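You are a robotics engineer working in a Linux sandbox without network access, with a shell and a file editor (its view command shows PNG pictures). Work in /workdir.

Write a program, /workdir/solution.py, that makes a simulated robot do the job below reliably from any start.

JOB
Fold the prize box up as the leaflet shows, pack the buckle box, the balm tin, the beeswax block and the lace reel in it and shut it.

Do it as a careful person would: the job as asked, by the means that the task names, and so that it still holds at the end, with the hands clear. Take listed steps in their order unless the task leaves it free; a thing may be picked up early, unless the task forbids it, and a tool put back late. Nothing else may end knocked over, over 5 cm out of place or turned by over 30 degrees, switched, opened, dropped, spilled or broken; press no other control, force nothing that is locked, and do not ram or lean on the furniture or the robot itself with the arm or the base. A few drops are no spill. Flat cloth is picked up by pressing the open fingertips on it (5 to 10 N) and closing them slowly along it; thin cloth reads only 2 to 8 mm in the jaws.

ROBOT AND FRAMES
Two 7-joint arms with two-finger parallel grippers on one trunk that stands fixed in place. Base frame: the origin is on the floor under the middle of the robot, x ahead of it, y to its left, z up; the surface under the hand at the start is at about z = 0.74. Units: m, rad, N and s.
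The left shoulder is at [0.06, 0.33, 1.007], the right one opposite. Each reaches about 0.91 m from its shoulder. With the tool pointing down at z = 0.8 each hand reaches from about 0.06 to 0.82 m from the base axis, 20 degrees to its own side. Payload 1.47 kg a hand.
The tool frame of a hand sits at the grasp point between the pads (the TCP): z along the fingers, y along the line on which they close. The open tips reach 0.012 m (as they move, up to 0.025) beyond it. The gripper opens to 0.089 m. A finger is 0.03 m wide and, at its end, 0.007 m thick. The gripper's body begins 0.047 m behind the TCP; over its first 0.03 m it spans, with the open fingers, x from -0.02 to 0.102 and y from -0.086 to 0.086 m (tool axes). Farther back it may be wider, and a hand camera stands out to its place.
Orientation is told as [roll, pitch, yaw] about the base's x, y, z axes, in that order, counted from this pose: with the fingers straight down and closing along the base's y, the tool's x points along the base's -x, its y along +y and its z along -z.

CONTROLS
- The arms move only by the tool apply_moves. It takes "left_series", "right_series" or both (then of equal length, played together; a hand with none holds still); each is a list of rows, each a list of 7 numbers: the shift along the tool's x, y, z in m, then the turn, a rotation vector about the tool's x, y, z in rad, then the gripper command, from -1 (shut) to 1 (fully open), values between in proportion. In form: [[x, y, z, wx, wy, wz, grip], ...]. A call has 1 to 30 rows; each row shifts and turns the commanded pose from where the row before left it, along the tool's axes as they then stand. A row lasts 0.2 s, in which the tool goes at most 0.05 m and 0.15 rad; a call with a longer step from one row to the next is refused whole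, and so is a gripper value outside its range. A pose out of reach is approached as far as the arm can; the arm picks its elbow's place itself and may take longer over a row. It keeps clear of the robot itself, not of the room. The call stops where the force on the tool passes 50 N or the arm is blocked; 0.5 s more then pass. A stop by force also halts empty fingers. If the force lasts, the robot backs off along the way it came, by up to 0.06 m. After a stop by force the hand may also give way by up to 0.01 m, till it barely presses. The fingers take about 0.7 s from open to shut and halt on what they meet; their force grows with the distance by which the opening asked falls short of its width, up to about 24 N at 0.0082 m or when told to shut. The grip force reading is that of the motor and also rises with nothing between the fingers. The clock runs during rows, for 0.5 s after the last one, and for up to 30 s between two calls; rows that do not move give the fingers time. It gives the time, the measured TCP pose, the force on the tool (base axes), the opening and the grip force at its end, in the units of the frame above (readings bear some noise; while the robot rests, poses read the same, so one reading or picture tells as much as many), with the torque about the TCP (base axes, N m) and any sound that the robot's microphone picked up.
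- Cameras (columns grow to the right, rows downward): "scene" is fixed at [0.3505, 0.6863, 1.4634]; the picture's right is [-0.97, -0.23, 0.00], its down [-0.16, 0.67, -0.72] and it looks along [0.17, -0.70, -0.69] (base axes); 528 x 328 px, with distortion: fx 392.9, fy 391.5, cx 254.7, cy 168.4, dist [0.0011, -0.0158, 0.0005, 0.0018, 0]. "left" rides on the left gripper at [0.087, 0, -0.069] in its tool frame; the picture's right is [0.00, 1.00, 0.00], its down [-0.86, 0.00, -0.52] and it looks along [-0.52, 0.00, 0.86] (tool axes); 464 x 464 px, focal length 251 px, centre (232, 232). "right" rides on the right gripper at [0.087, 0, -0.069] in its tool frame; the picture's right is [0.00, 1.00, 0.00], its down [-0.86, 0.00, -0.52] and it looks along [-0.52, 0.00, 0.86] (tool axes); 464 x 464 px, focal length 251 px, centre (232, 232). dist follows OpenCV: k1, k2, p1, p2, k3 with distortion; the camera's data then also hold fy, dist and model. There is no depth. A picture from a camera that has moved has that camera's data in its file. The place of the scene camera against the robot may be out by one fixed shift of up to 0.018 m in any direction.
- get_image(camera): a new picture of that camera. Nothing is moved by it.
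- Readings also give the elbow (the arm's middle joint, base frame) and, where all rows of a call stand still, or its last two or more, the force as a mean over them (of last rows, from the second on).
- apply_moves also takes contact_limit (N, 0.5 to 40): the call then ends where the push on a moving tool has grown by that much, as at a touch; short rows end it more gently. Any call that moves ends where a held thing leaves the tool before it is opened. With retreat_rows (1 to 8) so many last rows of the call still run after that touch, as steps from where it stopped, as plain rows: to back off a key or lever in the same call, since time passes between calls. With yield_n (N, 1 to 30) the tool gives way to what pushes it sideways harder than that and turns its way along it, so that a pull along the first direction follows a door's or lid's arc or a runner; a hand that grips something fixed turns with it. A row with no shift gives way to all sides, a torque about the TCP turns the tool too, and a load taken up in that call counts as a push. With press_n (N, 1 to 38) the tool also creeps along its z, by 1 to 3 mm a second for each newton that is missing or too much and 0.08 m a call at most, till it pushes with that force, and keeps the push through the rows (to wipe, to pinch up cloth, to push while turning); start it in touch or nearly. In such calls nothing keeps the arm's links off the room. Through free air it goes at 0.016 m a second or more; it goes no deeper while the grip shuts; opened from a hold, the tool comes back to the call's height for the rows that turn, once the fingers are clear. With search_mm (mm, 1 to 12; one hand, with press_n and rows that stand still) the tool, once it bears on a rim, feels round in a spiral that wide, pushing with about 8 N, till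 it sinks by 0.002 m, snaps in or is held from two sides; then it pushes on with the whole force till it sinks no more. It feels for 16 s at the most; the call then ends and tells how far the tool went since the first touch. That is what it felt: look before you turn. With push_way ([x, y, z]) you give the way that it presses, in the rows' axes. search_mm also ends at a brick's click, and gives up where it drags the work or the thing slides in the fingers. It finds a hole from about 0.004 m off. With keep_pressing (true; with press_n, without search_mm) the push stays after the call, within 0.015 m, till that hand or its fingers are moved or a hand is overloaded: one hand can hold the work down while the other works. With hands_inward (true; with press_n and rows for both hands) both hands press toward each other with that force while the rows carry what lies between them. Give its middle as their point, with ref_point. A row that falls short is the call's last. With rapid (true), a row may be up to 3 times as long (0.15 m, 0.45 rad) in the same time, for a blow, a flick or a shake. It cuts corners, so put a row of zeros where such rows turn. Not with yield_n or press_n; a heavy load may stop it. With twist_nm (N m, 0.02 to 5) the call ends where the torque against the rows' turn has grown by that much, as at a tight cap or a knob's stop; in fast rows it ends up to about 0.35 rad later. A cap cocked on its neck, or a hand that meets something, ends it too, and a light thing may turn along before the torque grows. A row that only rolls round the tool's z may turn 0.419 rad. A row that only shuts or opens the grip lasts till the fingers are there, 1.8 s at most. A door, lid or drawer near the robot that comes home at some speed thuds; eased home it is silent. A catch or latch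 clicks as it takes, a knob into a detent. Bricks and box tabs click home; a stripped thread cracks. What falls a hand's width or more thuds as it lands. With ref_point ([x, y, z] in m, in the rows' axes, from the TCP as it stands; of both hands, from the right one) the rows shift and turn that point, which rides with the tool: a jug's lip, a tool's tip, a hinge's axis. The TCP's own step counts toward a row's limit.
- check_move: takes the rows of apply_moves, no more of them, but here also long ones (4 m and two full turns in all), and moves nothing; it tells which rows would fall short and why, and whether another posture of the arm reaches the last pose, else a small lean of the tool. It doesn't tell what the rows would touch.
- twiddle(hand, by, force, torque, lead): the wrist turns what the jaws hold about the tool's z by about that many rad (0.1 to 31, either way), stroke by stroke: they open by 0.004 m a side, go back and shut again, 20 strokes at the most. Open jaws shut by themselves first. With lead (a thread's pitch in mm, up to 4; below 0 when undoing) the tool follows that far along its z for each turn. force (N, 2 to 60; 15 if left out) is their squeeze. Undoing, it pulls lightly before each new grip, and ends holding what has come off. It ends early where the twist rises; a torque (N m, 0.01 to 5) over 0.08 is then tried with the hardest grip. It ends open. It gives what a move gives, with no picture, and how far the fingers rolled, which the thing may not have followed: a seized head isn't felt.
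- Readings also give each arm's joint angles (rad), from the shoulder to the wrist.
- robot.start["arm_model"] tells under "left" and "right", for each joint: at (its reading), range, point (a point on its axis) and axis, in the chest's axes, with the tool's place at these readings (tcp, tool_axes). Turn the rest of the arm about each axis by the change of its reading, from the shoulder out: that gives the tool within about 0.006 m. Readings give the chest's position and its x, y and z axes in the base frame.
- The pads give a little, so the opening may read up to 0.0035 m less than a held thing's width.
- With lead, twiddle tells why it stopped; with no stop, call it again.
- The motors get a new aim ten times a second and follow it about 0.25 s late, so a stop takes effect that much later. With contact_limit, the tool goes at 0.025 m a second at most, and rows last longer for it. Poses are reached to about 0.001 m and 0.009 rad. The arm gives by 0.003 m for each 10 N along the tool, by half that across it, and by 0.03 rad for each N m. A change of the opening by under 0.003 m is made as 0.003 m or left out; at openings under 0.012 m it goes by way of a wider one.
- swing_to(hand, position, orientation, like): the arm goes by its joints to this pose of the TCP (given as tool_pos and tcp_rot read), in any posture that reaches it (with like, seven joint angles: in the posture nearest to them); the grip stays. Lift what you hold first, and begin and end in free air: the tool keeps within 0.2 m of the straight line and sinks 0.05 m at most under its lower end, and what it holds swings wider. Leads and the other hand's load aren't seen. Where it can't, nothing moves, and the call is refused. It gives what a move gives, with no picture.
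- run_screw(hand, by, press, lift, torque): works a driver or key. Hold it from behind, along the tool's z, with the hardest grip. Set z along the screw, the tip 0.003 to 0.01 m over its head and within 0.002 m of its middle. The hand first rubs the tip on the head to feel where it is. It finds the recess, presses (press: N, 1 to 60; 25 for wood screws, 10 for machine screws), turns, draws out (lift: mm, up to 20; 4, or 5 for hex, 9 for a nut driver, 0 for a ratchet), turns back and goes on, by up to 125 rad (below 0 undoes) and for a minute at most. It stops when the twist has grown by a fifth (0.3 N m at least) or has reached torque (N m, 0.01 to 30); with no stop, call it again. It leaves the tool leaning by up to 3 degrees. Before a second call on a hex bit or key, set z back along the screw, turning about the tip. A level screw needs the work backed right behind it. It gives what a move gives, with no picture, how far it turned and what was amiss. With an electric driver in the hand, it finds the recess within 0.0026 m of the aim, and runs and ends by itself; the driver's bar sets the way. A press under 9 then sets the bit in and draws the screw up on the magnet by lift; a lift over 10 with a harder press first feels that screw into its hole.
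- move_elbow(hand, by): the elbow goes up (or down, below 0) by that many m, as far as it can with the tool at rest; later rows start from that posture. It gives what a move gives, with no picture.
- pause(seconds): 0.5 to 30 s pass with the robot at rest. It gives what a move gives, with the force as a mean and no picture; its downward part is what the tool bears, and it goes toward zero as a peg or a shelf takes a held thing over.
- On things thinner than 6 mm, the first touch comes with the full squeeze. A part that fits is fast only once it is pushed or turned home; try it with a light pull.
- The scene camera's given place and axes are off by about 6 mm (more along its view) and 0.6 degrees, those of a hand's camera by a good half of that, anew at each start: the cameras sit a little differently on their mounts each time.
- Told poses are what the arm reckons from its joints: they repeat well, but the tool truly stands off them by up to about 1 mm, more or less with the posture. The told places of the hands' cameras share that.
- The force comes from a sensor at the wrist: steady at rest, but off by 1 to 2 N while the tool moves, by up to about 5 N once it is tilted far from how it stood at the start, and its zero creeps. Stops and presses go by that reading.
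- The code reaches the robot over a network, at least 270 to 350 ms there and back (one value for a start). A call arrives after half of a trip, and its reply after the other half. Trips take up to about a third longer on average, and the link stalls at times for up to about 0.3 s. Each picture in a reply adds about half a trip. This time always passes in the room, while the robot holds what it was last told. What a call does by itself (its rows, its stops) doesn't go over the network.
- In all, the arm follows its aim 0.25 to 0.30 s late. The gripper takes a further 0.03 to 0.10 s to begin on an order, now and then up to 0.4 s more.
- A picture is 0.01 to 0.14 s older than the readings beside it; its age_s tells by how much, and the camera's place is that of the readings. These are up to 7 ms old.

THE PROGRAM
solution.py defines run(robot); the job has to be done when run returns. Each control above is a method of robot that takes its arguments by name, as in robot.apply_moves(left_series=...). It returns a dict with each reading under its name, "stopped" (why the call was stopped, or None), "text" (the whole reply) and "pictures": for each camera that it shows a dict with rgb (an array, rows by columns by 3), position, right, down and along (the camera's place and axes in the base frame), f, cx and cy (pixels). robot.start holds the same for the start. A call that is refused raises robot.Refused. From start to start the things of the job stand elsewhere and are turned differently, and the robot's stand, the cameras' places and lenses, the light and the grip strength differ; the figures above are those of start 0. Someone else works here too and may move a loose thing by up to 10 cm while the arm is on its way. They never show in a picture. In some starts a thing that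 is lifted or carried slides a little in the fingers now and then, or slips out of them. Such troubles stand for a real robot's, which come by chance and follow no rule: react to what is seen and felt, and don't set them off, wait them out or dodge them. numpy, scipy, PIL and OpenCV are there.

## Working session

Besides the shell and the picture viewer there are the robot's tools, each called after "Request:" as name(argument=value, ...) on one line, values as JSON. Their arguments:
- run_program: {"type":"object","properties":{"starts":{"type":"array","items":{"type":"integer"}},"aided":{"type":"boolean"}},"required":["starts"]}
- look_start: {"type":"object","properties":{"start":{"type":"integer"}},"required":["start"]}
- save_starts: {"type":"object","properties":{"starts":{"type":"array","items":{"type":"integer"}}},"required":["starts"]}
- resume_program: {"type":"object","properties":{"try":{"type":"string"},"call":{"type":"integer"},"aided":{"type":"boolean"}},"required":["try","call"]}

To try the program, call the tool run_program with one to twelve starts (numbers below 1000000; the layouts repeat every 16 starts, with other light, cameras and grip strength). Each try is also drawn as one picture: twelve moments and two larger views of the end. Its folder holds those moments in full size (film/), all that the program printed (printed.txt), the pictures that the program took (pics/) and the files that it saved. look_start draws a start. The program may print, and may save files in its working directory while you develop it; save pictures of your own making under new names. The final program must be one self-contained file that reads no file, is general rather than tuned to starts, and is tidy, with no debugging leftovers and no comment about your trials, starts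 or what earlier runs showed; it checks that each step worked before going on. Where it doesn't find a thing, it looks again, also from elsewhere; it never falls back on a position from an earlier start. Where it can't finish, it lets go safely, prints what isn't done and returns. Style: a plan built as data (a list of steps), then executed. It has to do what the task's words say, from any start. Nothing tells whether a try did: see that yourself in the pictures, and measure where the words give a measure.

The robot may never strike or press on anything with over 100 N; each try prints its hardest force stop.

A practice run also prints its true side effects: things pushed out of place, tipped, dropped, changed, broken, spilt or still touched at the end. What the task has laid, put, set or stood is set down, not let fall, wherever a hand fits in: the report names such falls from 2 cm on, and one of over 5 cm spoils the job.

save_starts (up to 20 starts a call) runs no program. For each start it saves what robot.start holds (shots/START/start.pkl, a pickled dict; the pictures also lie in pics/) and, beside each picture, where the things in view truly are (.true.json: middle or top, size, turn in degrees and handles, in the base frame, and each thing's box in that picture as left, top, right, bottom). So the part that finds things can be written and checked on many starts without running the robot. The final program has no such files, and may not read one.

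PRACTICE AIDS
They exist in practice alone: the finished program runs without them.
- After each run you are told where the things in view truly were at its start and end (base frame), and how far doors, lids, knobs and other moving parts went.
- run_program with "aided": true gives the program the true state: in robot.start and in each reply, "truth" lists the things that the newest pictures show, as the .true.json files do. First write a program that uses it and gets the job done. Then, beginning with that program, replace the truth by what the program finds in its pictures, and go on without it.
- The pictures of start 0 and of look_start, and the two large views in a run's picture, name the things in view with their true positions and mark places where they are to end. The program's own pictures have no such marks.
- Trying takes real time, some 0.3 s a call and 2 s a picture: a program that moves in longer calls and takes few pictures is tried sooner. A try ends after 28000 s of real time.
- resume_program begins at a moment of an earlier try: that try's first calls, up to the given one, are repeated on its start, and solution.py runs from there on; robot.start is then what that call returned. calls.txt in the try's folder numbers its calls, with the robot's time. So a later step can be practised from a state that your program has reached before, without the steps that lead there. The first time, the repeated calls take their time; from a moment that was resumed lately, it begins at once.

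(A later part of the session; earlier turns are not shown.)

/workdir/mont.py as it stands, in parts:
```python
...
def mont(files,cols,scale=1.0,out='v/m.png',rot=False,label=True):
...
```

```bash
cd /workdir && cat src/job.py && for s in 2004 2005 2010 2013; do echo $s; ls runs/077_start$s/pics/*.png | tail -10 | xargs -n1 basename | tr '\n' ' '; echo; done; cat mont.py
```

```text
TRIES = 12      # for each step
EARS = 55       # an ear turned this far is pushed the rest of the way by its wall
Step = namedtuple("Step", "name station act done states")


def fold_step(name, station, act, wanted, tried=range(0, 126, 5)):
    """A step that is done when the panels rest within the wanted angles."""
    return Step(name, station, act, lambda eyes: all(low <= eyes.box.angles[panel] <= high
                                                     for panel, (low, high) in wanted.items()),
                [[{panel: angle} for angle in tried] for panel in wanted])


def pack_step(things):
    """A step that packs the last of these things, and is done when the others still lie in their spots too."""
    return Step("pack the " + things[-1].name, LID_RIGHT, lambda hands: hands.pack(things),
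                lambda eyes: all(map(eyes.packed, things)), [])


PLAN = [
    *[fold_step(f"fold up the {h} side", FRONT_NEAR, lambda hands, h=h: hands.raise_side(h), {h + " side": (84, 110)})
      for h in HANDS],
    *[fold_step(f"turn in the {h} ears", FRONT_NEAR, lambda hands, h=h: hands.turn_ears(h),
                {h + " front ear": (EARS, 180), h + " back ear": (EARS, 180)}, range(-30, 91, 6)) for h in HANDS],
    Step("roll the front over and lock its tabs", AT_EDGE, Hands.lock_front,
         lambda eyes: eyes.box.angles["inner wall"] == 90 and eyes.arms.clicks > 0,
         [[{"front wall": wall, "wall top": top, "inner wall": inner, "left front ear": 86, "right front ear": 86}
           for wall in range(0, 73, 8) for top, inner in ((0, 0), (25, 0), (57, 35), (55, 62))]]),
    fold_step("raise the back wall", LID_RIGHT, Hands.raise_back, {"back wall": (18, 90)}, range(0, 70, 3)),
    fold_step("lay the lid back", LID_RIGHT, Hands.lay_back, {"back wall": (-5, 13)}, range(0, 50, 3)),
    *[fold_step(f"fold up the {h} wing", LID_FAR, lambda hands, h=h: hands.raise_wing(h), {h + " wing": (88, 115)})
      for h in ("right", "left")],
    fold_step("fold up the flap", LID_RIGHT, Hands.raise_flap, {"flap": (58, 100)}),
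    fold_step("raise the lid", LID_RIGHT, Hands.raise_back, {"back wall": (18, 90)}, range(0, 70, 3)),
    *[pack_step(THINGS[:i + 1]) for i in range(len(THINGS))],
    Step("shut the lid", LID_RIGHT, Hands.shut,
         lambda eyes: eyes.box.covered and eyes.lid_angle() > 173,
         [[{"back wall": wall, "lid": lid} for wall in range(0, 91, 10) for lid in range(0, 91, 10)]]),
]


class Job:
    def __init__(self, robot):
        self.arms = Arms(robot)
        self.eyes = Eyes(self.arms)
        self.hands = Hands(self.arms, self.eyes)

    def bring(self, station):
        """Slides the box to where the step can be done."""
        eyes = self.eyes
        for _ in range(8):
            goal = station.goal(eyes.ground, eyes.box.frame)
            if goal is None:
                return
            self.hands.slide(route(eyes.ground, eyes.box, goal))
            eyes.look()
        raise Trouble("the box does not come to its place")

    def do(self, step):
        """Tries the step till the pictures show it done."""
        eyes, begun, troubled = self.eyes, False, False
        for _ in range(TRIES):
            try:
                if not eyes.calibrated:
                    eyes.survey()
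                elif troubled:
                    eyes.look(step.states if begun else ())
                    if begun and step.done(eyes):
                        return True
                self.bring(step.station)
                if not eyes.calibrated:
                    eyes.calibrate()
                begun, troubled = True, False
                step.act(self.hands)
                eyes.look(step.states)
                if step.done(eyes):
                    return True
                print(step.name + ": not done yet")
            except (Trouble, self.arms.robot.Refused) as trouble:
                print(f"{step.name}: {trouble}")
                self.hands.withdraw()
                troubled = True
        return False


def run(robot):
    job = Job(robot)
    for i, step in enumerate(PLAN):
        if not job.do(step):
            print("Not done:", "; ".join(left.name for left in PLAN[i:]))
            return
2004
384_left.png 387_left.png 395_right.png 397_left.png 399_left.png 402_left.png 408_right.png 427_right.png 429_right.png 433_right.png 
2005
366_left.png 369_left.png 375_right.png 377_left.png 379_left.png 382_left.png 389_right.png 408_right.png 410_right.png 413_right.png 
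2010
381_left.png 385_left.png 392_right.png 394_left.png 396_left.png 399_left.png 406_right.png 425_right.png 427_right.png 430_right.png 
2013
389_left.png 392_left.png 399_right.png 401_left.png 403_left.png 406_left.png 412_right.png 432_right.png 434_right.png 437_right.png 
import sys,cv2,numpy as np
def mont(files,cols,scale=1.0,out='v/m.png',rot=False,label=True):
    ims=[]
    for f in files:
        im=cv2.imread(f) if isinstance(f,str) else f
        if rot: im=im[::-1,::-1].copy()
        im=cv2.resize(im,None,fx=scale,fy=scale,interpolation=cv2.INTER_CUBIC)
        if label and isinstance(f,str): cv2.putText(im,f.split('/')[-1][:-4],(5,18),0,0.6,(0,255,0),2)
        ims.append(im)
    H=max(i.shape[0] for i in ims);W=max(i.shape[1] for i in ims)
    rows=(len(ims)+cols-1)//cols
    O=np.zeros((H*rows,W*cols,3),np.uint8)
    for k,i in enumerate(ims): O[(k//cols)*H:(k//cols)*H+i.shape[0],(k%cols)*W:(k%cols)*W+i.shape[1]]=i
    cv2.imwrite(out,O)
if __name__=='__main__':
    cols=int(sys.argv[1]); sc=float(sys.argv[2]); rot=sys.argv[3]=='r'
    mont(sys.argv[4:],cols,sc,rot=rot)
```

```bash
cd /workdir && python - <<'E'
import glob,cv2
from mont import mont
ims=[]
for s in range(2004,2016):
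    f=sorted(glob.glob(f'runs/077_start{s}/pics/*_right.png'))[-4]
    im=cv2.imread(f); cv2.putText(im,f"{s} {f.split('/')[-1]}",(5,18),0,0.6,(0,255,0),2); ims.append(im)
mont(ims,4,1.0)
E
```

```text
(no output)
```

View /workdir/v/m.png

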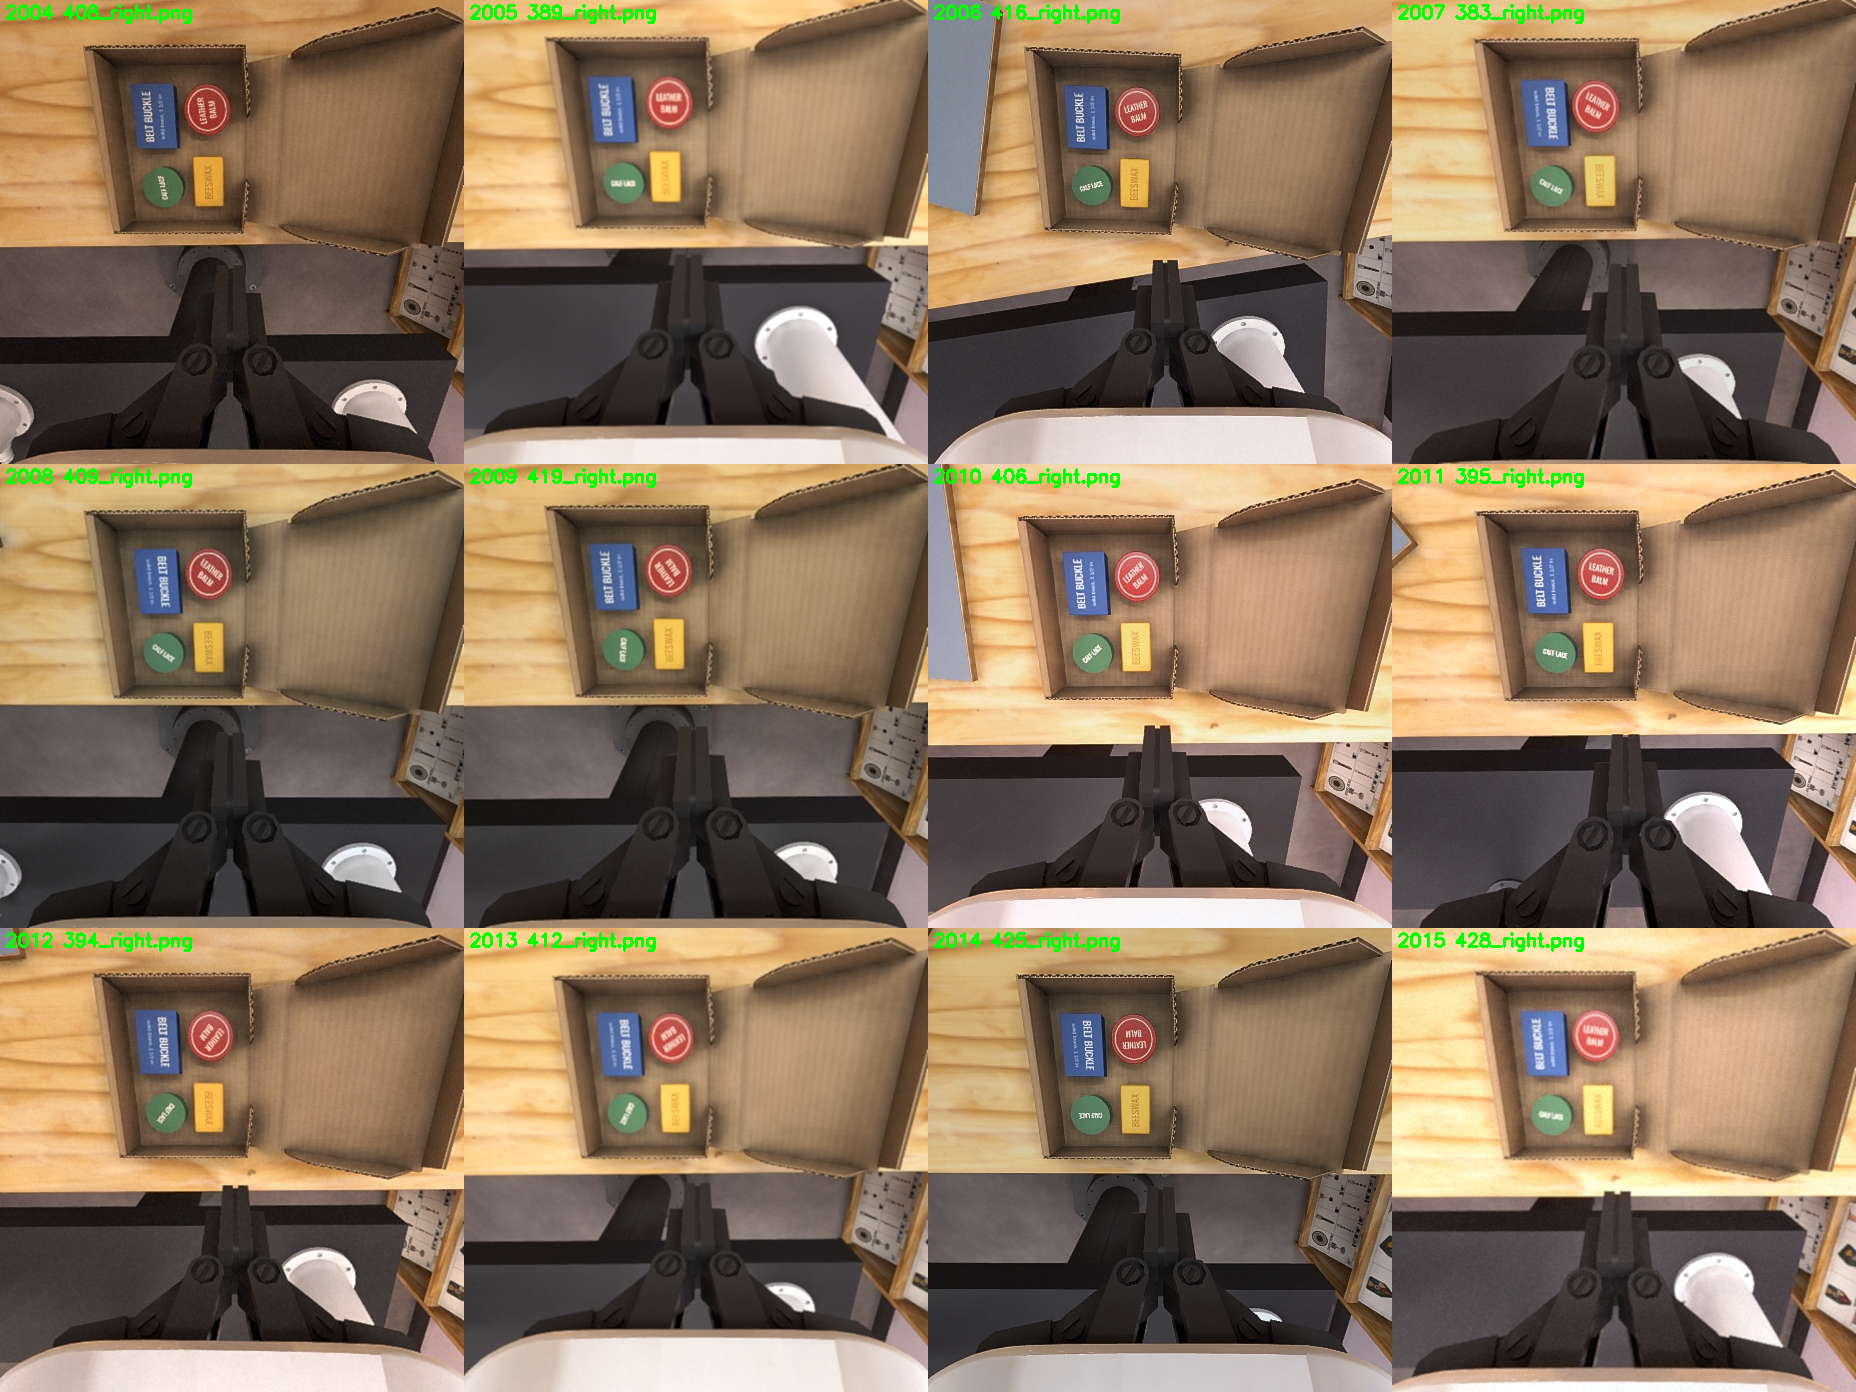

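```bash
cd /workdir && ls runs/077_start2004/film && python - <<'E'
import glob,cv2
from mont import mont
ims=[]
for s in range(2004,2016):
    f=sorted(glob.glob(f'runs/077_start{s}/pics/*_right.png'))[-1]
    im=cv2.imread(f); cv2.putText(im,f"{s} {f.split('/')[-1]}",(5,18),0,0.6,(0,255,0),2); ims.append(im)
mont(ims,4,0.9)
E
```

```text
00_0s.png
01_43s.png
02_73s.png
03_110s.png
04_164s.png
05_242s.png
06_301s.png
07_422s.png
08_583s.png
09_763s.png
10_847s.png
11_943s.png
```

View /workdir/v/m.png

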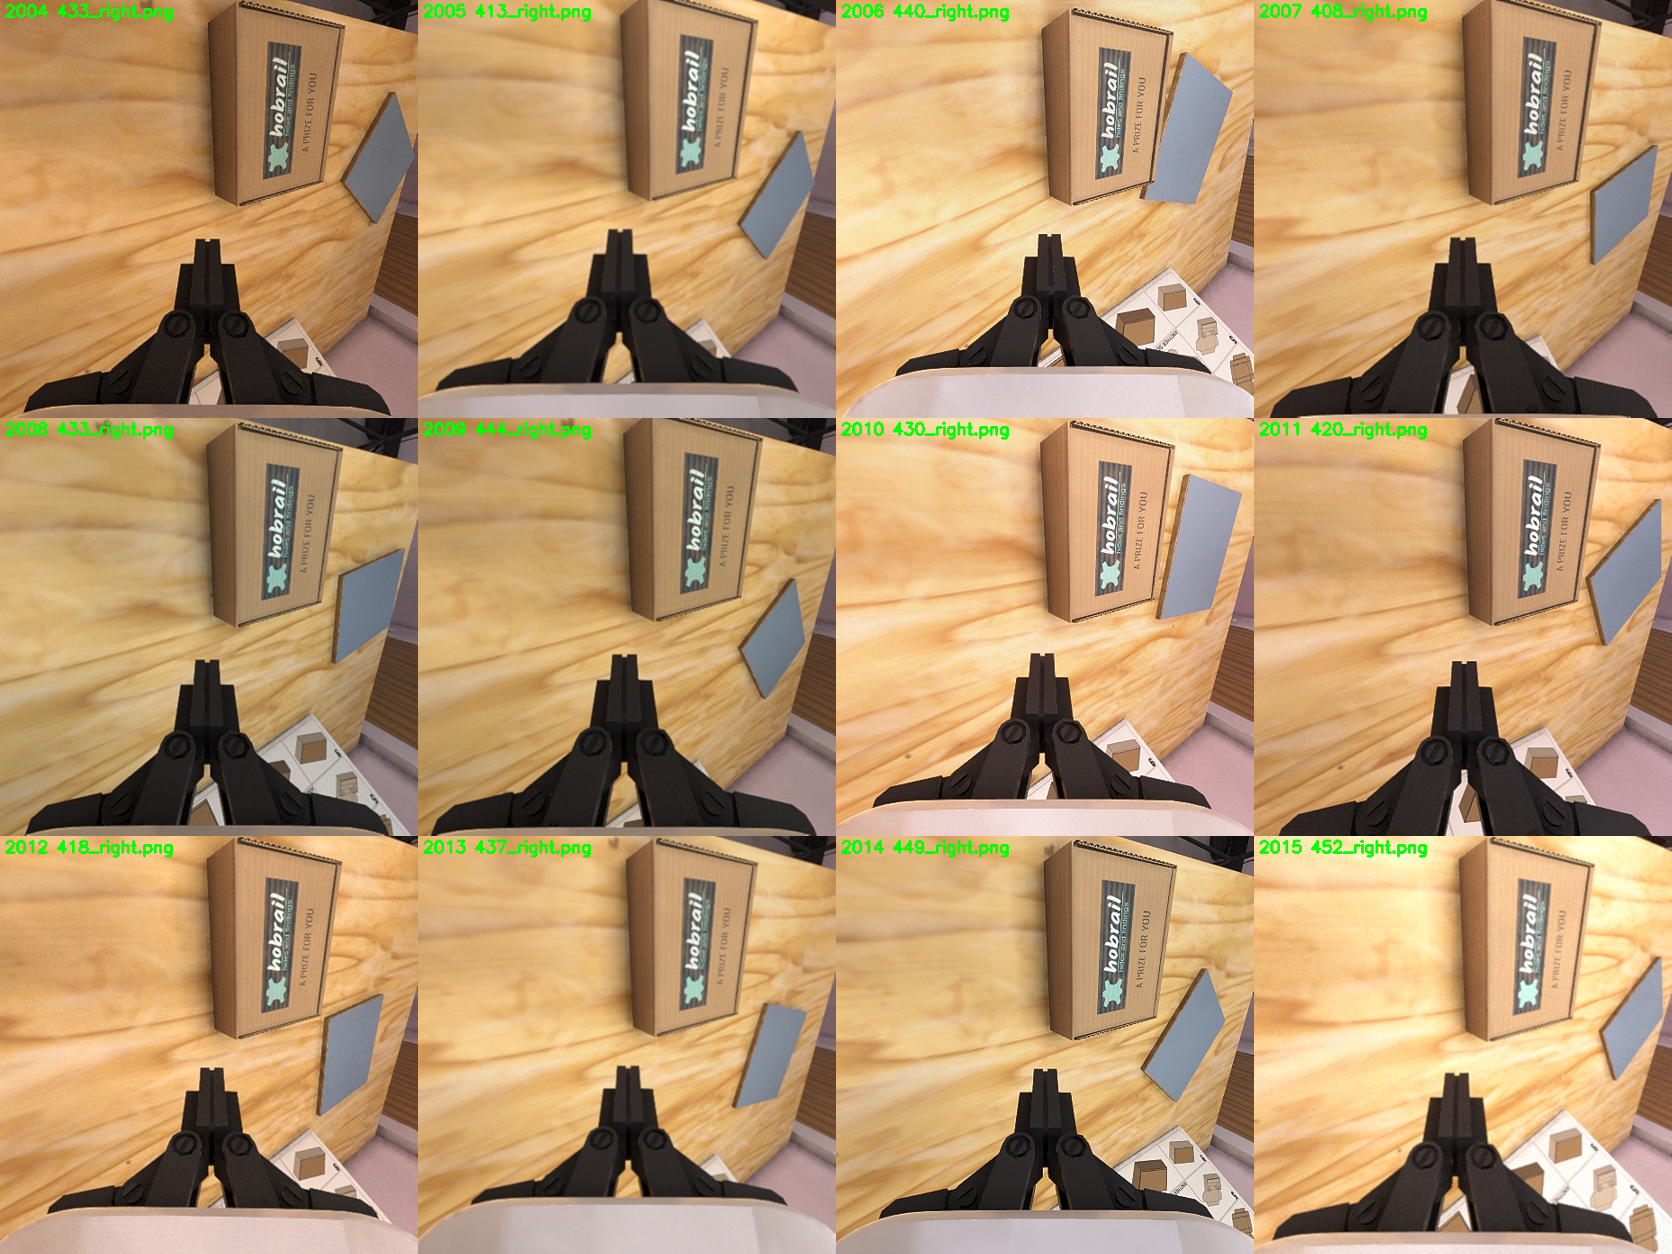

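View /workdir/runs/077_start2010/film.png

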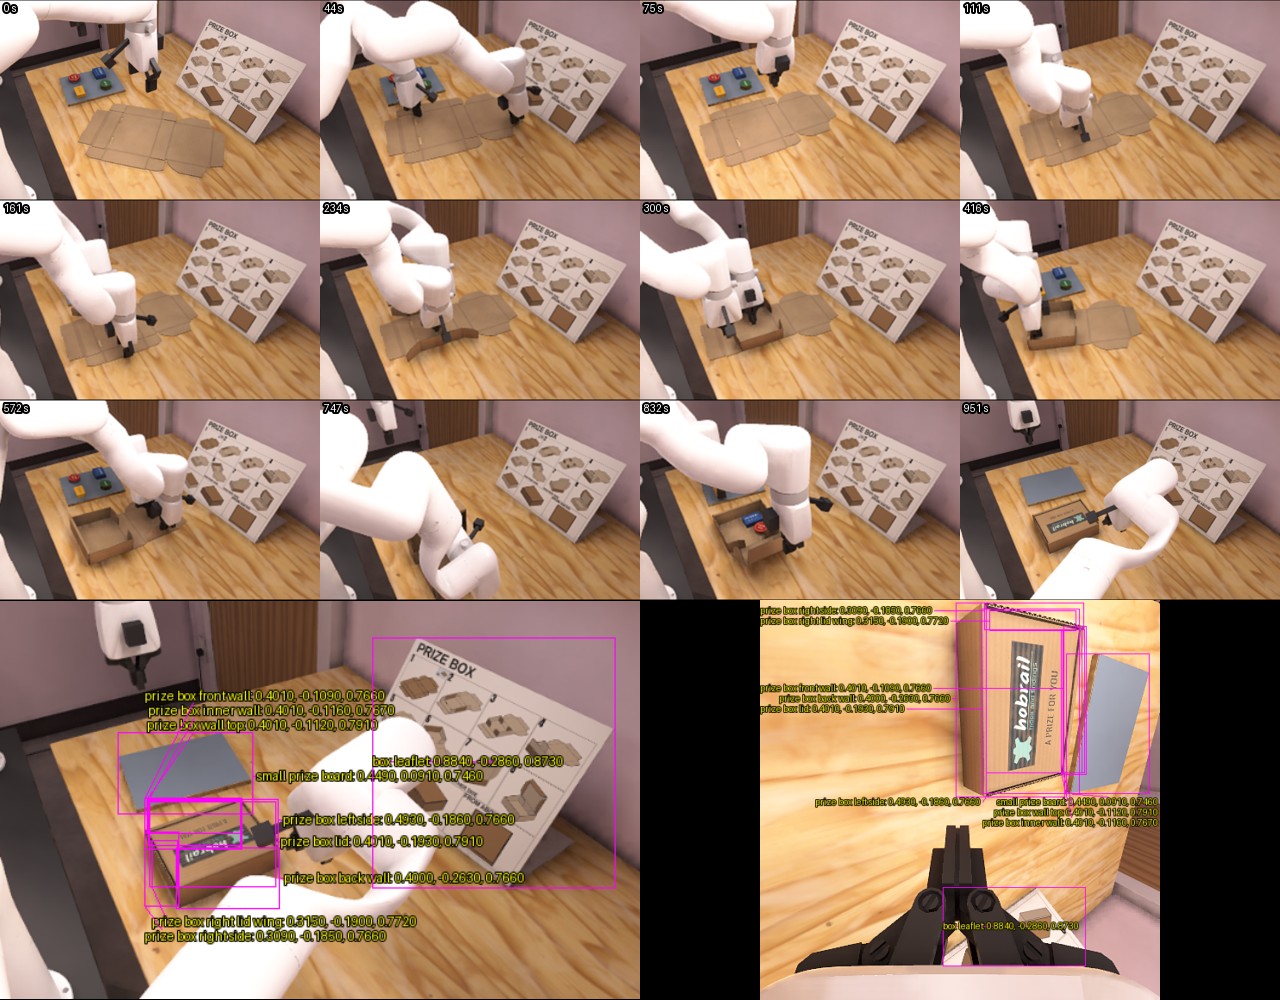

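Request:
run_program(starts=[3008,3009,3010,3011,4016,4017,4018,4019])

```text
start 3008: the program ran to its end; ended at 897 s after 367 calls; force stops 0; side effects: none; picture: runs/078_start3008/film.png
truly, at the start (base frame, m): prize box middle [0.533, -0.099, 0.741], turned -129.0 degrees; buckle box middle [0.447, 0.219, 0.762], turned 69.0 degrees; prize box inside top [0.534, -0.101, 0.743], turned -129.0 degrees; balm tin middle [0.55, 0.18, 0.762], turned 69.0 degrees; beeswax block middle [0.586, 0.273, 0.761], turned 69.0 degrees; lace reel middle [0.483, 0.313, 0.762], turned 69.0 degrees; small prize board middle [0.512, 0.248, 0.746], turned 69.0 degrees; prize box right front ear middle [0.38, -0.125, 0.741], turned to -0.0 degrees (shut 90.0, open 0.0); prize box right side middle [0.459, -0.189, 0.741], turned to 0.0 degrees (shut 90.0, open 0.0); prize box front wall middle [0.454, -0.035, 0.741], turned to -0.0 degrees (shut 90.0, open 0.0); prize box wall top middle [0.433, -0.018, 0.741], turned to -0.0 degrees (shut 90.0, open 0.0); prize box inner wall middle [0.411, 0.0, 0.741], turned to -0.0 degrees (shut 90.0, open 0.0); prize box right back ear middle [0.537, -0.253, 0.741], turned to 0.0 degrees (shut 90.0, open 0.0); prize box back wall middle [0.611, -0.164, 0.741], turned to -0.0 degrees (shut 90.0, open 0.0); prize box left front ear middle [0.527, 0.055, 0.741], turned to -0.0 degrees (shut 90.0, open 0.0); prize box left side middle [0.606, -0.01, 0.741], turned to 0.0 degrees (shut 90.0, open 0.0)
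truly, at the end (base frame, m): lace reel middle [0.369, -0.043, 0.753], turned 114.0 degrees; prize box back wall middle [0.412, -0.148, 0.766], turned to 87.4 degrees (shut 90.0, open 0.0); prize box lid middle [0.412, -0.077, 0.79], turned to 92.7 degrees (shut 90.0, open 0.0); prize box left side middle [0.503, -0.07, 0.766], turned to 89.3 degrees (shut 90.0, open 0.0); small prize board middle [0.512, 0.248, 0.746], turned 69.0 degrees; prize box right lid wing middle [0.326, -0.074, 0.772], turned to 94.0 degrees (shut 90.0, open 0.0); prize box right side middle [0.32, -0.07, 0.766], turned to 89.3 degrees (shut 90.0, open 0.0); prize box wall top middle [0.411, 0.003, 0.791], turned to 86.5 degrees (shut 90.0, open 0.0); prize box inner wall middle [0.411, 0.0, 0.767], turned to 92.7 degrees (shut 90.0, open 0.0); prize box front wall middle [0.411, 0.007, 0.766], turned to 89.4 degrees (shut 90.0, open 0.0)
truly, parts that move: prize box right front ear turns from 90 (shut) to 0 (open) degrees: -0 at the start, -56.7 to 141.5 on the way, 89.6 at the end; prize box right side turns from 90 (shut) to 0 (open) degrees: 0 at the start, 0 to 154.1 on the way, 89.3 at the end; prize box front wall turns from 90 (shut) to 0 (open) degrees: -0 at the start, -0 to 90.6 on the way, 89.4 at the end; prize box wall top turns from 90 (shut) to 0 (open) degrees: -0 at the start, -0.8 to 97.9 on the way, 86.5 at the end; prize box inner wall turns from 90 (shut) to 0 (open) degrees: -0 at the start, -1.3 to 106.8 on the way, 92.7 at the end; prize box right back ear turns from 90 (shut) to 0 (open) degrees: 0 at the start, -56.7 to 143.8 on the way, 89.4 at the end; prize box back wall turns from 90 (shut) to 0 (open) degrees: -0 at the start, -0.2 to 90.5 on the way, 87.4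 at the end; prize box left front ear turns from 90 (shut) to 0 (open) degrees: -0 at the start, -61.8 to 146.7 on the way, 89.6 at the end

start 3009: the program ran to its end; ended at 896 s after 367 calls; force stops 0; side effects: none; picture: runs/078_start3009/film.png
truly, at the start (base frame, m): prize box middle [0.475, -0.101, 0.741], turned -73.0 degrees; buckle box middle [0.593, 0.257, 0.762], turned -73.0 degrees; prize box inside top [0.477, -0.101, 0.743], turned -73.0 degrees; balm tin middle [0.488, 0.224, 0.762], turned -73.0 degrees; beeswax block middle [0.518, 0.128, 0.761], turned -73.0 degrees; lace reel middle [0.623, 0.162, 0.762], turned -73.0 degrees; prize box front wall middle [0.378, -0.131, 0.741], turned to -0.0 degrees (shut 90.0, open 0.0); prize box wall top middle [0.352, -0.139, 0.741], turned to -0.0 degrees (shut 90.0, open 0.0); prize box right side middle [0.51, -0.212, 0.741], turned to 0.0 degrees (shut 90.0, open 0.0); prize box right front ear middle [0.412, -0.242, 0.741], turned to -0.0 degrees (shut 90.0, open 0.0); prize box inner wall middle [0.326, -0.148, 0.741], turned to -0.0 degrees (shut 90.0, open 0.0); prize box left side middle [0.441, 0.01, 0.741], turned to 0.0 degrees (shut 90.0, open 0.0); prize box back wall middle [0.572, -0.071, 0.741], turned to -0.0 degrees (shut 90.0, open 0.0); prize box left front ear middle [0.343, -0.021, 0.741], turned to -0.0 degrees (shut 90.0, open 0.0); prize box right back ear middle [0.606, -0.182, 0.741], turned to 0.0 degrees (shut 90.0, open 0.0); small prize board middle [0.561, 0.194, 0.746], turned -73.0 degrees
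truly, at the end (base frame, m): lace reel middle [0.403, -0.076, 0.753], turned -28.0 degrees; prize box back wall middle [0.448, -0.181, 0.766], turned to 87.4 degrees (shut 90.0, open 0.0); prize box lid middle [0.448, -0.11, 0.791], turned to 92.5 degrees (shut 90.0, open 0.0); prize box left side middle [0.539, -0.104, 0.766], turned to 90.0 degrees (shut 90.0, open 0.0); small prize board middle [0.561, 0.194, 0.746], turned -73.0 degrees; prize box right lid wing middle [0.362, -0.107, 0.772], turned to 92.8 degrees (shut 90.0, open 0.0); prize box right side middle [0.356, -0.103, 0.766], turned to 89.2 degrees (shut 90.0, open 0.0); prize box wall top middle [0.448, -0.03, 0.791], turned to 89.1 degrees (shut 90.0, open 0.0); prize box lid flap middle [0.448, -0.038, 0.77], turned to 87.1 degrees (shut 90.0, open 0.0); prize box inner wall middle [0.448, -0.033, 0.766], turned to 90.0 degrees (shut 90.0, open 0.0); prize box front wall middle [0.448, -0.026, 0.766], turned to 89.4 degrees (shut 90.0, open 0.0)
truly, parts that move: prize box front wall turns from 90 (shut) to 0 (open) degrees: -0 at the start, -0 to 90.8 on the way, 89.4 at the end; prize box wall top turns from 90 (shut) to 0 (open) degrees: -0 at the start, -1.1 to 97.9 on the way, 89.1 at the end; prize box right side turns from 90 (shut) to 0 (open) degrees: 0 at the start, 0 to 155.1 on the way, 89.2 at the end; prize box right front ear turns from 90 (shut) to 0 (open) degrees: -0 at the start, -60.3 to 139.2 on the way, 89.6 at the end; prize box inner wall turns from 90 (shut) to 0 (open) degrees: -0 at the start, -1.8 to 102.4 on the way, 90 at the end; prize box left side turns from 90 (shut) to 0 (open) degrees: 0 at the start, 0 to 152.9 on the way, 90 at the end; prize box back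 wall turns from 90 (shut) to 0 (open) degrees: -0 at the start, -0 to 90.5 on the way, 87.4 at the end; prize box left front ear turns from 90 (shut) to 0 (open) degrees: -0 at the start, -52.8 to 144.5 on the way, 89.6 at the end

start 3010: the program ran to its end; ended at 916 s after 373 calls; force stops 0; side effects: none; picture: runs/078_start3010/film.png
truly, at the start (base frame, m): prize box middle [0.481, -0.193, 0.741], turned -109.0 degrees; buckle box middle [0.438, 0.113, 0.762], turned 73.0 degrees; prize box inside top [0.483, -0.194, 0.743], turned -109.0 degrees; balm tin middle [0.543, 0.082, 0.762], turned 73.0 degrees; beeswax block middle [0.572, 0.177, 0.761], turned 73.0 degrees; lace reel middle [0.467, 0.209, 0.762], turned 73.0 degrees; prize box back wall middle [0.577, -0.226, 0.741], turned to -0.0 degrees (shut 90.0, open 0.0); small prize board middle [0.5, 0.147, 0.746], turned 73.0 degrees; prize box left back ear middle [0.614, -0.117, 0.741], turned to 0.0 degrees (shut 90.0, open 0.0); prize box lid middle [0.668, -0.258, 0.741], turned to 0.0 degrees (shut 90.0, open 0.0); prize box right back ear middle [0.539, -0.336, 0.741], turned to 0.0 degrees (shut 90.0, open 0.0); prize box left side middle [0.519, -0.084, 0.741], turned to 0.0 degrees (shut 90.0, open 0.0); prize box right side middle [0.443, -0.303, 0.741], turned to 0.0 degrees (shut 90.0, open 0.0); prize box left lid wing middle [0.705, -0.159, 0.741], turned to 0.0 degrees (shut 90.0, open 0.0); prize box right lid wing middle [0.636, -0.359, 0.741], turned to 0.0 degrees (shut 90.0, open 0.0); prize box front wall middle [0.386, -0.16, 0.741], turned to -0.0 degrees (shut 90.0, open 0.0)
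truly, at the end (base frame, m): lace reel middle [0.363, -0.154, 0.753], turned 118.0 degrees; prize box back wall middle [0.408, -0.256, 0.766], turned to 87.4 degrees (shut 90.0, open 0.0); prize box lid middle [0.408, -0.185, 0.791], turned to 92.0 degrees (shut 90.0, open 0.0); prize box left side middle [0.499, -0.178, 0.766], turned to 89.7 degrees (shut 90.0, open 0.0); small prize board middle [0.5, 0.147, 0.746], turned 73.0 degrees; prize box right lid wing middle [0.321, -0.182, 0.773], turned to 92.7 degrees (shut 90.0, open 0.0); prize box right side middle [0.316, -0.178, 0.766], turned to 89.2 degrees (shut 90.0, open 0.0); prize box wall top middle [0.407, -0.105, 0.791], turned to 87.4 degrees (shut 90.0, open 0.0); prize box inner wall middle [0.407, -0.109, 0.767], turned to 91.7 degrees (shut 90.0, open 0.0); prize box front wall middle [0.407, -0.101, 0.766], turned to 89.4 degrees (shut 90.0, open 0.0)
truly, parts that move: prize box back wall turns from 90 (shut) to 0 (open) degrees: -0 at the start, -0.2 to 90.5 on the way, 87.4 at the end; prize box left back ear turns from 90 (shut) to 0 (open) degrees: 0 at the start, -62 to 146.5 on the way, 89.4 at the end; prize box lid turns from 90 (shut) to 0 (open) degrees: 0 at the start, -3 to 92 on the way, 92 at the end; prize box right back ear turns from 90 (shut) to 0 (open) degrees: 0 at the start, -51.8 to 141 on the way, 89.4 at the end; prize box left side turns from 90 (shut) to 0 (open) degrees: 0 at the start, 0 to 155.7 on the way, 89.7 at the end; prize box right side turns from 90 (shut) to 0 (open) degrees: 0 at the start, 0 to 152.6 on the way, 89.2 at the end; prize box left lid wing turns from 90 (shut) to 0 (open) degrees: 0 at the start, 0 to 156.6 on the way, 93.5 at the end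; prize box right lid wing turns from 90 (shut) to 0 (open) degrees: 0 at the start, 0 to 155.3 on the way, 92.7 at the end

start 3011: the program ran to its end; ended at 1023 s after 409 calls; force stops 1, the hardest at 50 N; side effects: none; picture: runs/078_start3011/film.png
truly, at the start (base frame, m): prize box middle [0.57, -0.238, 0.741], turned -166.0 degrees; buckle box middle [0.661, 0.116, 0.762], turned -180.0 degrees; prize box inside top [0.571, -0.24, 0.743], turned -166.0 degrees; balm tin middle [0.661, 0.226, 0.762], turned -180.0 degrees; beeswax block middle [0.561, 0.226, 0.761], turned -180.0 degrees; lace reel middle [0.561, 0.116, 0.762], turned -180.0 degrees; prize box front wall middle [0.545, -0.14, 0.741], turned to -0.0 degrees (shut 90.0, open 0.0); prize box wall top middle [0.538, -0.113, 0.741], turned to -0.0 degrees (shut 90.0, open 0.0); prize box right front ear middle [0.433, -0.167, 0.741], turned to -0.0 degrees (shut 90.0, open 0.0); prize box right side middle [0.458, -0.267, 0.741], turned to 0.0 degrees (shut 90.0, open 0.0); prize box inner wall middle [0.532, -0.086, 0.741], turned to -0.0 degrees (shut 90.0, open 0.0); prize box left front ear middle [0.658, -0.11, 0.741], turned to -0.0 degrees (shut 90.0, open 0.0); prize box left side middle [0.683, -0.21, 0.741], turned to 0.0 degrees (shut 90.0, open 0.0); prize box back wall middle [0.595, -0.336, 0.741], turned to -0.0 degrees (shut 90.0, open 0.0); prize box right back ear middle [0.482, -0.364, 0.741], turned to 0.0 degrees (shut 90.0, open 0.0); prize box left back ear middle [0.707, -0.307, 0.741], turned to 0.0 degrees (shut 90.0, open 0.0)
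truly, at the end (base frame, m): prize box middle [0.453, -0.143, 0.741], turned 180.0 degrees; lace reel middle [0.407, -0.118, 0.753], turned -136.0 degrees; prize box back wall middle [0.452, -0.22, 0.766], turned to 87.4 degrees (shut 90.0, open 0.0); prize box lid middle [0.453, -0.15, 0.79], turned to 92.9 degrees (shut 90.0, open 0.0); prize box left side middle [0.544, -0.143, 0.766], turned to 89.3 degrees (shut 90.0, open 0.0); small prize board middle [0.611, 0.166, 0.746], turned -180.0 degrees; prize box right lid wing middle [0.367, -0.146, 0.771], turned to 93.3 degrees (shut 90.0, open 0.0); prize box right side middle [0.361, -0.142, 0.766], turned to 89.3 degrees (shut 90.0, open 0.0); prize box wall top middle [0.453, -0.069, 0.791], turned to 89.8 degrees (shut 90.0, open 0.0); prize box inner wall middle [0.453, -0.073, 0.766], turned to 89.4 degrees (shut 90.0, open 0.0); prize box front wall middle [0.453, -0.066, 0.766], turned to 89.4 degrees (shut 90.0, open 0.0)
truly, parts that move: prize box front wall turns from 90 (shut) to 0 (open) degrees: -0 at the start, -0 to 90.8 on the way, 89.4 at the end; prize box wall top turns from 90 (shut) to 0 (open) degrees: -0 at the start, -0 to 97.9 on the way, 89.8 at the end; prize box right front ear turns from 90 (shut) to 0 (open) degrees: -0 at the start, -58.4 to 142 on the way, 89.6 at the end; prize box right side turns from 90 (shut) to 0 (open) degrees: 0 at the start, 0 to 154.5 on the way, 89.3 at the end; prize box inner wall turns from 90 (shut) to 0 (open) degrees: -0 at the start, -0.1 to 104.4 on the way, 89.4 at the end; prize box left front ear turns from 90 (shut) to 0 (open) degrees: -0 at the start, -59.9 to 143.4 on the way, 89.6 at the end; prize box left side turns from 90 (shut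) to 0 (open) degrees: 0 at the start, 0 to 155 on the way, 89.3 at the end; prize box back wall turns from 90 (shut) to 0 (open) degrees: -0 at the start, -0 to 90.5 on the way, 87.4 at the end
pack the balm tin: stopped in row 5 (left hand): the held thing left the tool; the commanded pose is now the measured one

start 4016: the program ran to its end; ended at 905 s after 364 calls; force stops 1, the hardest at 50 N; side effects: none; picture: runs/078_start4016/film.png
truly, at the start (base frame, m): prize box middle [0.533, -0.099, 0.741], turned -129.0 degrees; buckle box middle [0.447, 0.22, 0.762], turned 69.0 degrees; prize box inside top [0.534, -0.1, 0.743], turned -129.0 degrees; balm tin middle [0.55, 0.18, 0.762], turned 69.0 degrees; beeswax block middle [0.586, 0.273, 0.761], turned 69.0 degrees; lace reel middle [0.483, 0.313, 0.762], turned 69.0 degrees; prize box front wall middle [0.454, -0.035, 0.741], turned to -0.0 degrees (shut 90.0, open 0.0); prize box wall top middle [0.433, -0.018, 0.741], turned to -0.0 degrees (shut 90.0, open 0.0); prize box right front ear middle [0.38, -0.124, 0.741], turned to -0.0 degrees (shut 90.0, open 0.0); prize box inner wall middle [0.411, 0.0, 0.741], turned to -0.0 degrees (shut 90.0, open 0.0); prize box right side middle [0.459, -0.189, 0.741], turned to 0.0 degrees (shut 90.0, open 0.0); prize box left front ear middle [0.527, 0.055, 0.741], turned to -0.0 degrees (shut 90.0, open 0.0); prize box left side middle [0.606, -0.009, 0.741], turned to 0.0 degrees (shut 90.0, open 0.0); prize box back wall middle [0.611, -0.163, 0.741], turned to -0.0 degrees (shut 90.0, open 0.0); prize box right back ear middle [0.537, -0.253, 0.741], turned to 0.0 degrees (shut 90.0, open 0.0); small prize board middle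 [0.512, 0.248, 0.746], turned 69.0 degrees
truly, at the end (base frame, m): lace reel middle [0.365, -0.076, 0.753], turned 115.0 degrees; prize box back wall middle [0.41, -0.176, 0.766], turned to 87.4 degrees (shut 90.0, open 0.0); prize box lid middle [0.409, -0.106, 0.791], turned to 92.5 degrees (shut 90.0, open 0.0); prize box left side middle [0.501, -0.098, 0.766], turned to 89.2 degrees (shut 90.0, open 0.0); small prize board middle [0.512, 0.248, 0.746], turned 69.0 degrees; prize box right lid wing middle [0.323, -0.103, 0.772], turned to 92.9 degrees (shut 90.0, open 0.0); prize box right side middle [0.318, -0.099, 0.766], turned to 89.2 degrees (shut 90.0, open 0.0); prize box wall top middle [0.409, -0.025, 0.791], turned to 89.3 degrees (shut 90.0, open 0.0); prize box inner wall middle [0.409, -0.029, 0.766], turned to 89.9 degrees (shut 90.0, open 0.0); prize box front wall middle [0.409, -0.022, 0.766], turned to 89.4 degrees (shut 90.0, open 0.0)
truly, parts that move: prize box front wall turns from 90 (shut) to 0 (open) degrees: -0 at the start, -0 to 90.7 on the way, 89.4 at the end; prize box wall top turns from 90 (shut) to 0 (open) degrees: -0 at the start, -0.4 to 98 on the way, 89.3 at the end; prize box right front ear turns from 90 (shut) to 0 (open) degrees: -0 at the start, -53.6 to 146.1 on the way, 89.6 at the end; prize box inner wall turns from 90 (shut) to 0 (open) degrees: -0 at the start, -0.9 to 98.9 on the way, 89.9 at the end; prize box right side turns from 90 (shut) to 0 (open) degrees: 0 at the start, 0 to 153.1 on the way, 89.2 at the end; prize box left front ear turns from 90 (shut) to 0 (open) degrees: -0 at the start, -62 to 140.5 on the way, 89.6 at the end; prize box left side turns from 90 (shut) to 0 (open) degrees: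 0 at the start, 0 to 155.6 on the way, 89.2 at the end; prize box back wall turns from 90 (shut) to 0 (open) degrees: -0 at the start, -0.2 to 90.5 on the way, 87.4 at the end

start 4017: the program ran to its end; ended at 923 s after 372 calls; force stops 1, the hardest at 50 N; side effects: none; picture: runs/078_start4017/film.png
truly, at the start (base frame, m): prize box middle [0.475, -0.101, 0.741], turned -73.0 degrees; buckle box middle [0.593, 0.257, 0.762], turned -73.0 degrees; prize box inside top [0.477, -0.101, 0.743], turned -73.0 degrees; balm tin middle [0.488, 0.224, 0.762], turned -73.0 degrees; beeswax block middle [0.518, 0.128, 0.761], turned -73.0 degrees; lace reel middle [0.623, 0.162, 0.762], turned -73.0 degrees; prize box front wall middle [0.378, -0.131, 0.741], turned to -0.0 degrees (shut 90.0, open 0.0); prize box wall top middle [0.352, -0.139, 0.741], turned to -0.0 degrees (shut 90.0, open 0.0); prize box right side middle [0.51, -0.212, 0.741], turned to 0.0 degrees (shut 90.0, open 0.0); prize box right front ear middle [0.412, -0.242, 0.741], turned to -0.0 degrees (shut 90.0, open 0.0); prize box inner wall middle [0.326, -0.148, 0.741], turned to -0.0 degrees (shut 90.0, open 0.0); prize box back wall middle [0.572, -0.071, 0.741], turned to -0.0 degrees (shut 90.0, open 0.0); prize box left side middle [0.441, 0.01, 0.741], turned to 0.0 degrees (shut 90.0, open 0.0); prize box left front ear middle [0.343, -0.021, 0.741], turned to -0.0 degrees (shut 90.0, open 0.0); prize box right back ear middle [0.606, -0.182, 0.741], turned to 0.0 degrees (shut 90.0, open 0.0); prize box left back ear middle [0.537, 0.04, 0.741], turned to 0.0 degrees (shut 90.0, open 0.0)
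truly, at the end (base frame, m): prize box middle [0.443, -0.124, 0.741], turned 180.0 degrees; lace reel middle [0.399, -0.102, 0.753], turned -27.0 degrees; prize box back wall middle [0.443, -0.202, 0.766], turned to 87.4 degrees (shut 90.0, open 0.0); prize box lid middle [0.443, -0.131, 0.791], turned to 92.5 degrees (shut 90.0, open 0.0); prize box left side middle [0.535, -0.124, 0.766], turned to 89.2 degrees (shut 90.0, open 0.0); small prize board middle [0.561, 0.194, 0.746], turned -73.0 degrees; prize box right lid wing middle [0.357, -0.128, 0.772], turned to 93.0 degrees (shut 90.0, open 0.0); prize box right side middle [0.351, -0.124, 0.766], turned to 89.2 degrees (shut 90.0, open 0.0); prize box wall top middle [0.443, -0.05, 0.791], turned to 89.0 degrees (shut 90.0, open 0.0); prize box inner wall middle [0.443, -0.054, 0.767], turned to 90.2 degrees (shut 90.0, open 0.0); prize box front wall middle [0.443, -0.047, 0.766], turned to 89.4 degrees (shut 90.0, open 0.0)
truly, parts that move: prize box front wall turns from 90 (shut) to 0 (open) degrees: -0 at the start, -0 to 90.8 on the way, 89.4 at the end; prize box wall top turns from 90 (shut) to 0 (open) degrees: -0 at the start, -1.5 to 98 on the way, 89 at the end; prize box right side turns from 90 (shut) to 0 (open) degrees: 0 at the start, 0 to 154.5 on the way, 89.2 at the end; prize box right front ear turns from 90 (shut) to 0 (open) degrees: -0 at the start, -58.2 to 143.8 on the way, 89.6 at the end; prize box inner wall turns from 90 (shut) to 0 (open) degrees: -0 at the start, -2.2 to 100.9 on the way, 90.2 at the end; prize box back wall turns from 90 (shut) to 0 (open) degrees: -0 at the start, -0 to 90.5 on the way, 87.4 at the end; prize box left side turns from 90 (shut) to 0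 (open) degrees: 0 at the start, 0 to 153.4 on the way, 89.2 at the end; prize box left front ear turns from 90 (shut) to 0 (open) degrees: -0 at the start, -54.6 to 140.2 on the way, 89.6 at the end

start 4018: the program ran to its end; ended at 897 s after 369 calls; force stops 0; side effects: none; picture: runs/078_start4018/film.png
truly, at the start (base frame, m): prize box middle [0.481, -0.193, 0.741], turned -109.0 degrees; buckle box middle [0.438, 0.113, 0.762], turned 73.0 degrees; prize box inside top [0.483, -0.194, 0.743], turned -109.0 degrees; balm tin middle [0.543, 0.082, 0.762], turned 73.0 degrees; beeswax block middle [0.572, 0.177, 0.761], turned 73.0 degrees; lace reel middle [0.467, 0.209, 0.762], turned 73.0 degrees; prize box front wall middle [0.386, -0.16, 0.741], turned to -0.0 degrees (shut 90.0, open 0.0); prize box right front ear middle [0.347, -0.27, 0.741], turned to -0.0 degrees (shut 90.0, open 0.0); prize box wall top middle [0.359, -0.151, 0.741], turned to -0.0 degrees (shut 90.0, open 0.0); prize box right side middle [0.443, -0.303, 0.741], turned to 0.0 degrees (shut 90.0, open 0.0); prize box inner wall middle [0.333, -0.142, 0.741], turned to 0.0 degrees (shut 90.0, open 0.0); small prize board middle [0.5, 0.147, 0.746], turned 73.0 degrees; prize box left front ear middle [0.422, -0.05, 0.741], turned to -0.0 degrees (shut 90.0, open 0.0); prize box back wall middle [0.577, -0.226, 0.741], turned to -0.0 degrees (shut 90.0, open 0.0); prize box left side middle [0.519, -0.084, 0.741], turned to 0.0 degrees (shut 90.0, open 0.0); prize box right back ear middle [0.539, -0.336, 0.741], turned to 0.0 degrees (shut 90.0, open 0.0)
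truly, at the end (base frame, m): prize box middle [0.408, -0.179, 0.741], turned -180.0 degrees; lace reel middle [0.364, -0.156, 0.753], turned 118.0 degrees; prize box back wall middle [0.408, -0.257, 0.766], turned to 87.4 degrees (shut 90.0, open 0.0); prize box lid middle [0.408, -0.186, 0.79], turned to 92.7 degrees (shut 90.0, open 0.0); prize box left side middle [0.5, -0.179, 0.766], turned to 89.3 degrees (shut 90.0, open 0.0); small prize board middle [0.5, 0.147, 0.746], turned 73.0 degrees; prize box right lid wing middle [0.322, -0.183, 0.772], turned to 93.4 degrees (shut 90.0, open 0.0); prize box right side middle [0.316, -0.179, 0.766], turned to 89.3 degrees (shut 90.0, open 0.0); prize box wall top middle [0.408, -0.105, 0.791], turned to 87.0 degrees (shut 90.0, open 0.0); prize box inner wall middle [0.408, -0.109, 0.767], turned to 92.2 degrees (shut 90.0, open 0.0); prize box front wall middle [0.408, -0.102, 0.766], turned to 89.4 degrees (shut 90.0, open 0.0)
truly, parts that move: prize box front wall turns from 90 (shut) to 0 (open) degrees: -0 at the start, -0 to 90.8 on the way, 89.4 at the end; prize box right front ear turns from 90 (shut) to 0 (open) degrees: -0 at the start, -54.6 to 144.2 on the way, 89.6 at the end; prize box wall top turns from 90 (shut) to 0 (open) degrees: -0 at the start, -1.3 to 97.8 on the way, 87 at the end; prize box right side turns from 90 (shut) to 0 (open) degrees: 0 at the start, 0 to 153.4 on the way, 89.3 at the end; prize box inner wall turns from 90 (shut) to 0 (open) degrees: 0 at the start, -2 to 104 on the way, 92.2 at the end; prize box left front ear turns from 90 (shut) to 0 (open) degrees: -0 at the start, -59.5 to 140.7 on the way, 89.6 at the end; prize box back wall turns from 90 (shut) to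 0 (open) degrees: -0 at the start, -0 to 90.5 on the way, 87.4 at the end; prize box left side turns from 90 (shut) to 0 (open) degrees: 0 at the start, 0 to 154.9 on the way, 89.3 at the end

start 4019: the program ran to its end; ended at 957 s after 383 calls; force stops 0; side effects: none; picture: runs/078_start4019/film.png
truly, at the start (base frame, m): prize box middle [0.57, -0.238, 0.741], turned -166.0 degrees; buckle box middle [0.661, 0.116, 0.762], turned -180.0 degrees; prize box inside top [0.571, -0.24, 0.743], turned -166.0 degrees; balm tin middle [0.661, 0.226, 0.762], turned -180.0 degrees; beeswax block middle [0.561, 0.226, 0.761], turned -180.0 degrees; lace reel middle [0.561, 0.116, 0.762], turned -180.0 degrees; prize box right side middle [0.458, -0.267, 0.741], turned to 0.0 degrees (shut 90.0, open 0.0); prize box right back ear middle [0.482, -0.364, 0.741], turned to 0.0 degrees (shut 90.0, open 0.0); prize box back wall middle [0.595, -0.336, 0.741], turned to -0.0 degrees (shut 90.0, open 0.0); prize box right front ear middle [0.433, -0.167, 0.741], turned to -0.0 degrees (shut 90.0, open 0.0); prize box front wall middle [0.545, -0.14, 0.741], turned to -0.0 degrees (shut 90.0, open 0.0); prize box wall top middle [0.538, -0.113, 0.741], turned to -0.0 degrees (shut 90.0, open 0.0); prize box inner wall middle [0.532, -0.086, 0.741], turned to -0.0 degrees (shut 90.0, open 0.0); prize box right lid wing middle [0.517, -0.458, 0.741], turned to 0.0 degrees (shut 90.0, open 0.0); prize box left side middle [0.683, -0.21, 0.741], turned to 0.0 degrees (shut 90.0, open 0.0); prize box lid middle [0.618, -0.429, 0.741], turned to 0.0 degrees (shut 90.0, open 0.0)
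truly, at the end (base frame, m): prize box middle [0.444, -0.162, 0.741], turned -180.0 degrees; lace reel middle [0.401, -0.141, 0.753], turned -135.0 degrees; prize box back wall middle [0.445, -0.24, 0.766], turned to 87.4 degrees (shut 90.0, open 0.0); prize box lid middle [0.444, -0.169, 0.791], turned to 92.5 degrees (shut 90.0, open 0.0); prize box left side middle [0.536, -0.162, 0.766], turned to 89.2 degrees (shut 90.0, open 0.0); small prize board middle [0.611, 0.166, 0.746], turned -180.0 degrees; prize box right lid wing middle [0.358, -0.167, 0.772], turned to 93.6 degrees (shut 90.0, open 0.0); prize box right side middle [0.352, -0.163, 0.766], turned to 89.2 degrees (shut 90.0, open 0.0); prize box wall top middle [0.444, -0.089, 0.791], turned to 87.6 degrees (shut 90.0, open 0.0); prize box inner wall middle [0.444, -0.093, 0.767], turned to 91.5 degrees (shut 90.0, open 0.0); prize box front wall middle [0.444, -0.085, 0.766], turned to 89.4 degrees (shut 90.0, open 0.0)
truly, parts that move: prize box right side turns from 90 (shut) to 0 (open) degrees: 0 at the start, 0 to 153.1 on the way, 89.2 at the end; prize box right back ear turns from 90 (shut) to 0 (open) degrees: 0 at the start, -53.3 to 142.9 on the way, 89.4 at the end; prize box back wall turns from 90 (shut) to 0 (open) degrees: -0 at the start, -0 to 90.5 on the way, 87.4 at the end; prize box right front ear turns from 90 (shut) to 0 (open) degrees: -0 at the start, -53.4 to 143 on the way, 89.6 at the end; prize box front wall turns from 90 (shut) to 0 (open) degrees: -0 at the start, -0 to 90.7 on the way, 89.4 at the end; prize box wall top turns from 90 (shut) to 0 (open) degrees: -0 at the start, -0.7 to 98.1 on the way, 87.6 at the end; prize box inner wall turns from 90 (shut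) to 0 (open) degrees: -0 at the start, -0.8 to 105.6 on the way, 91.5 at the end; prize box right lid wing turns from 90 (shut) to 0 (open) degrees: 0 at the start, 0 to 156.6 on the way, 93.6 at the end
```

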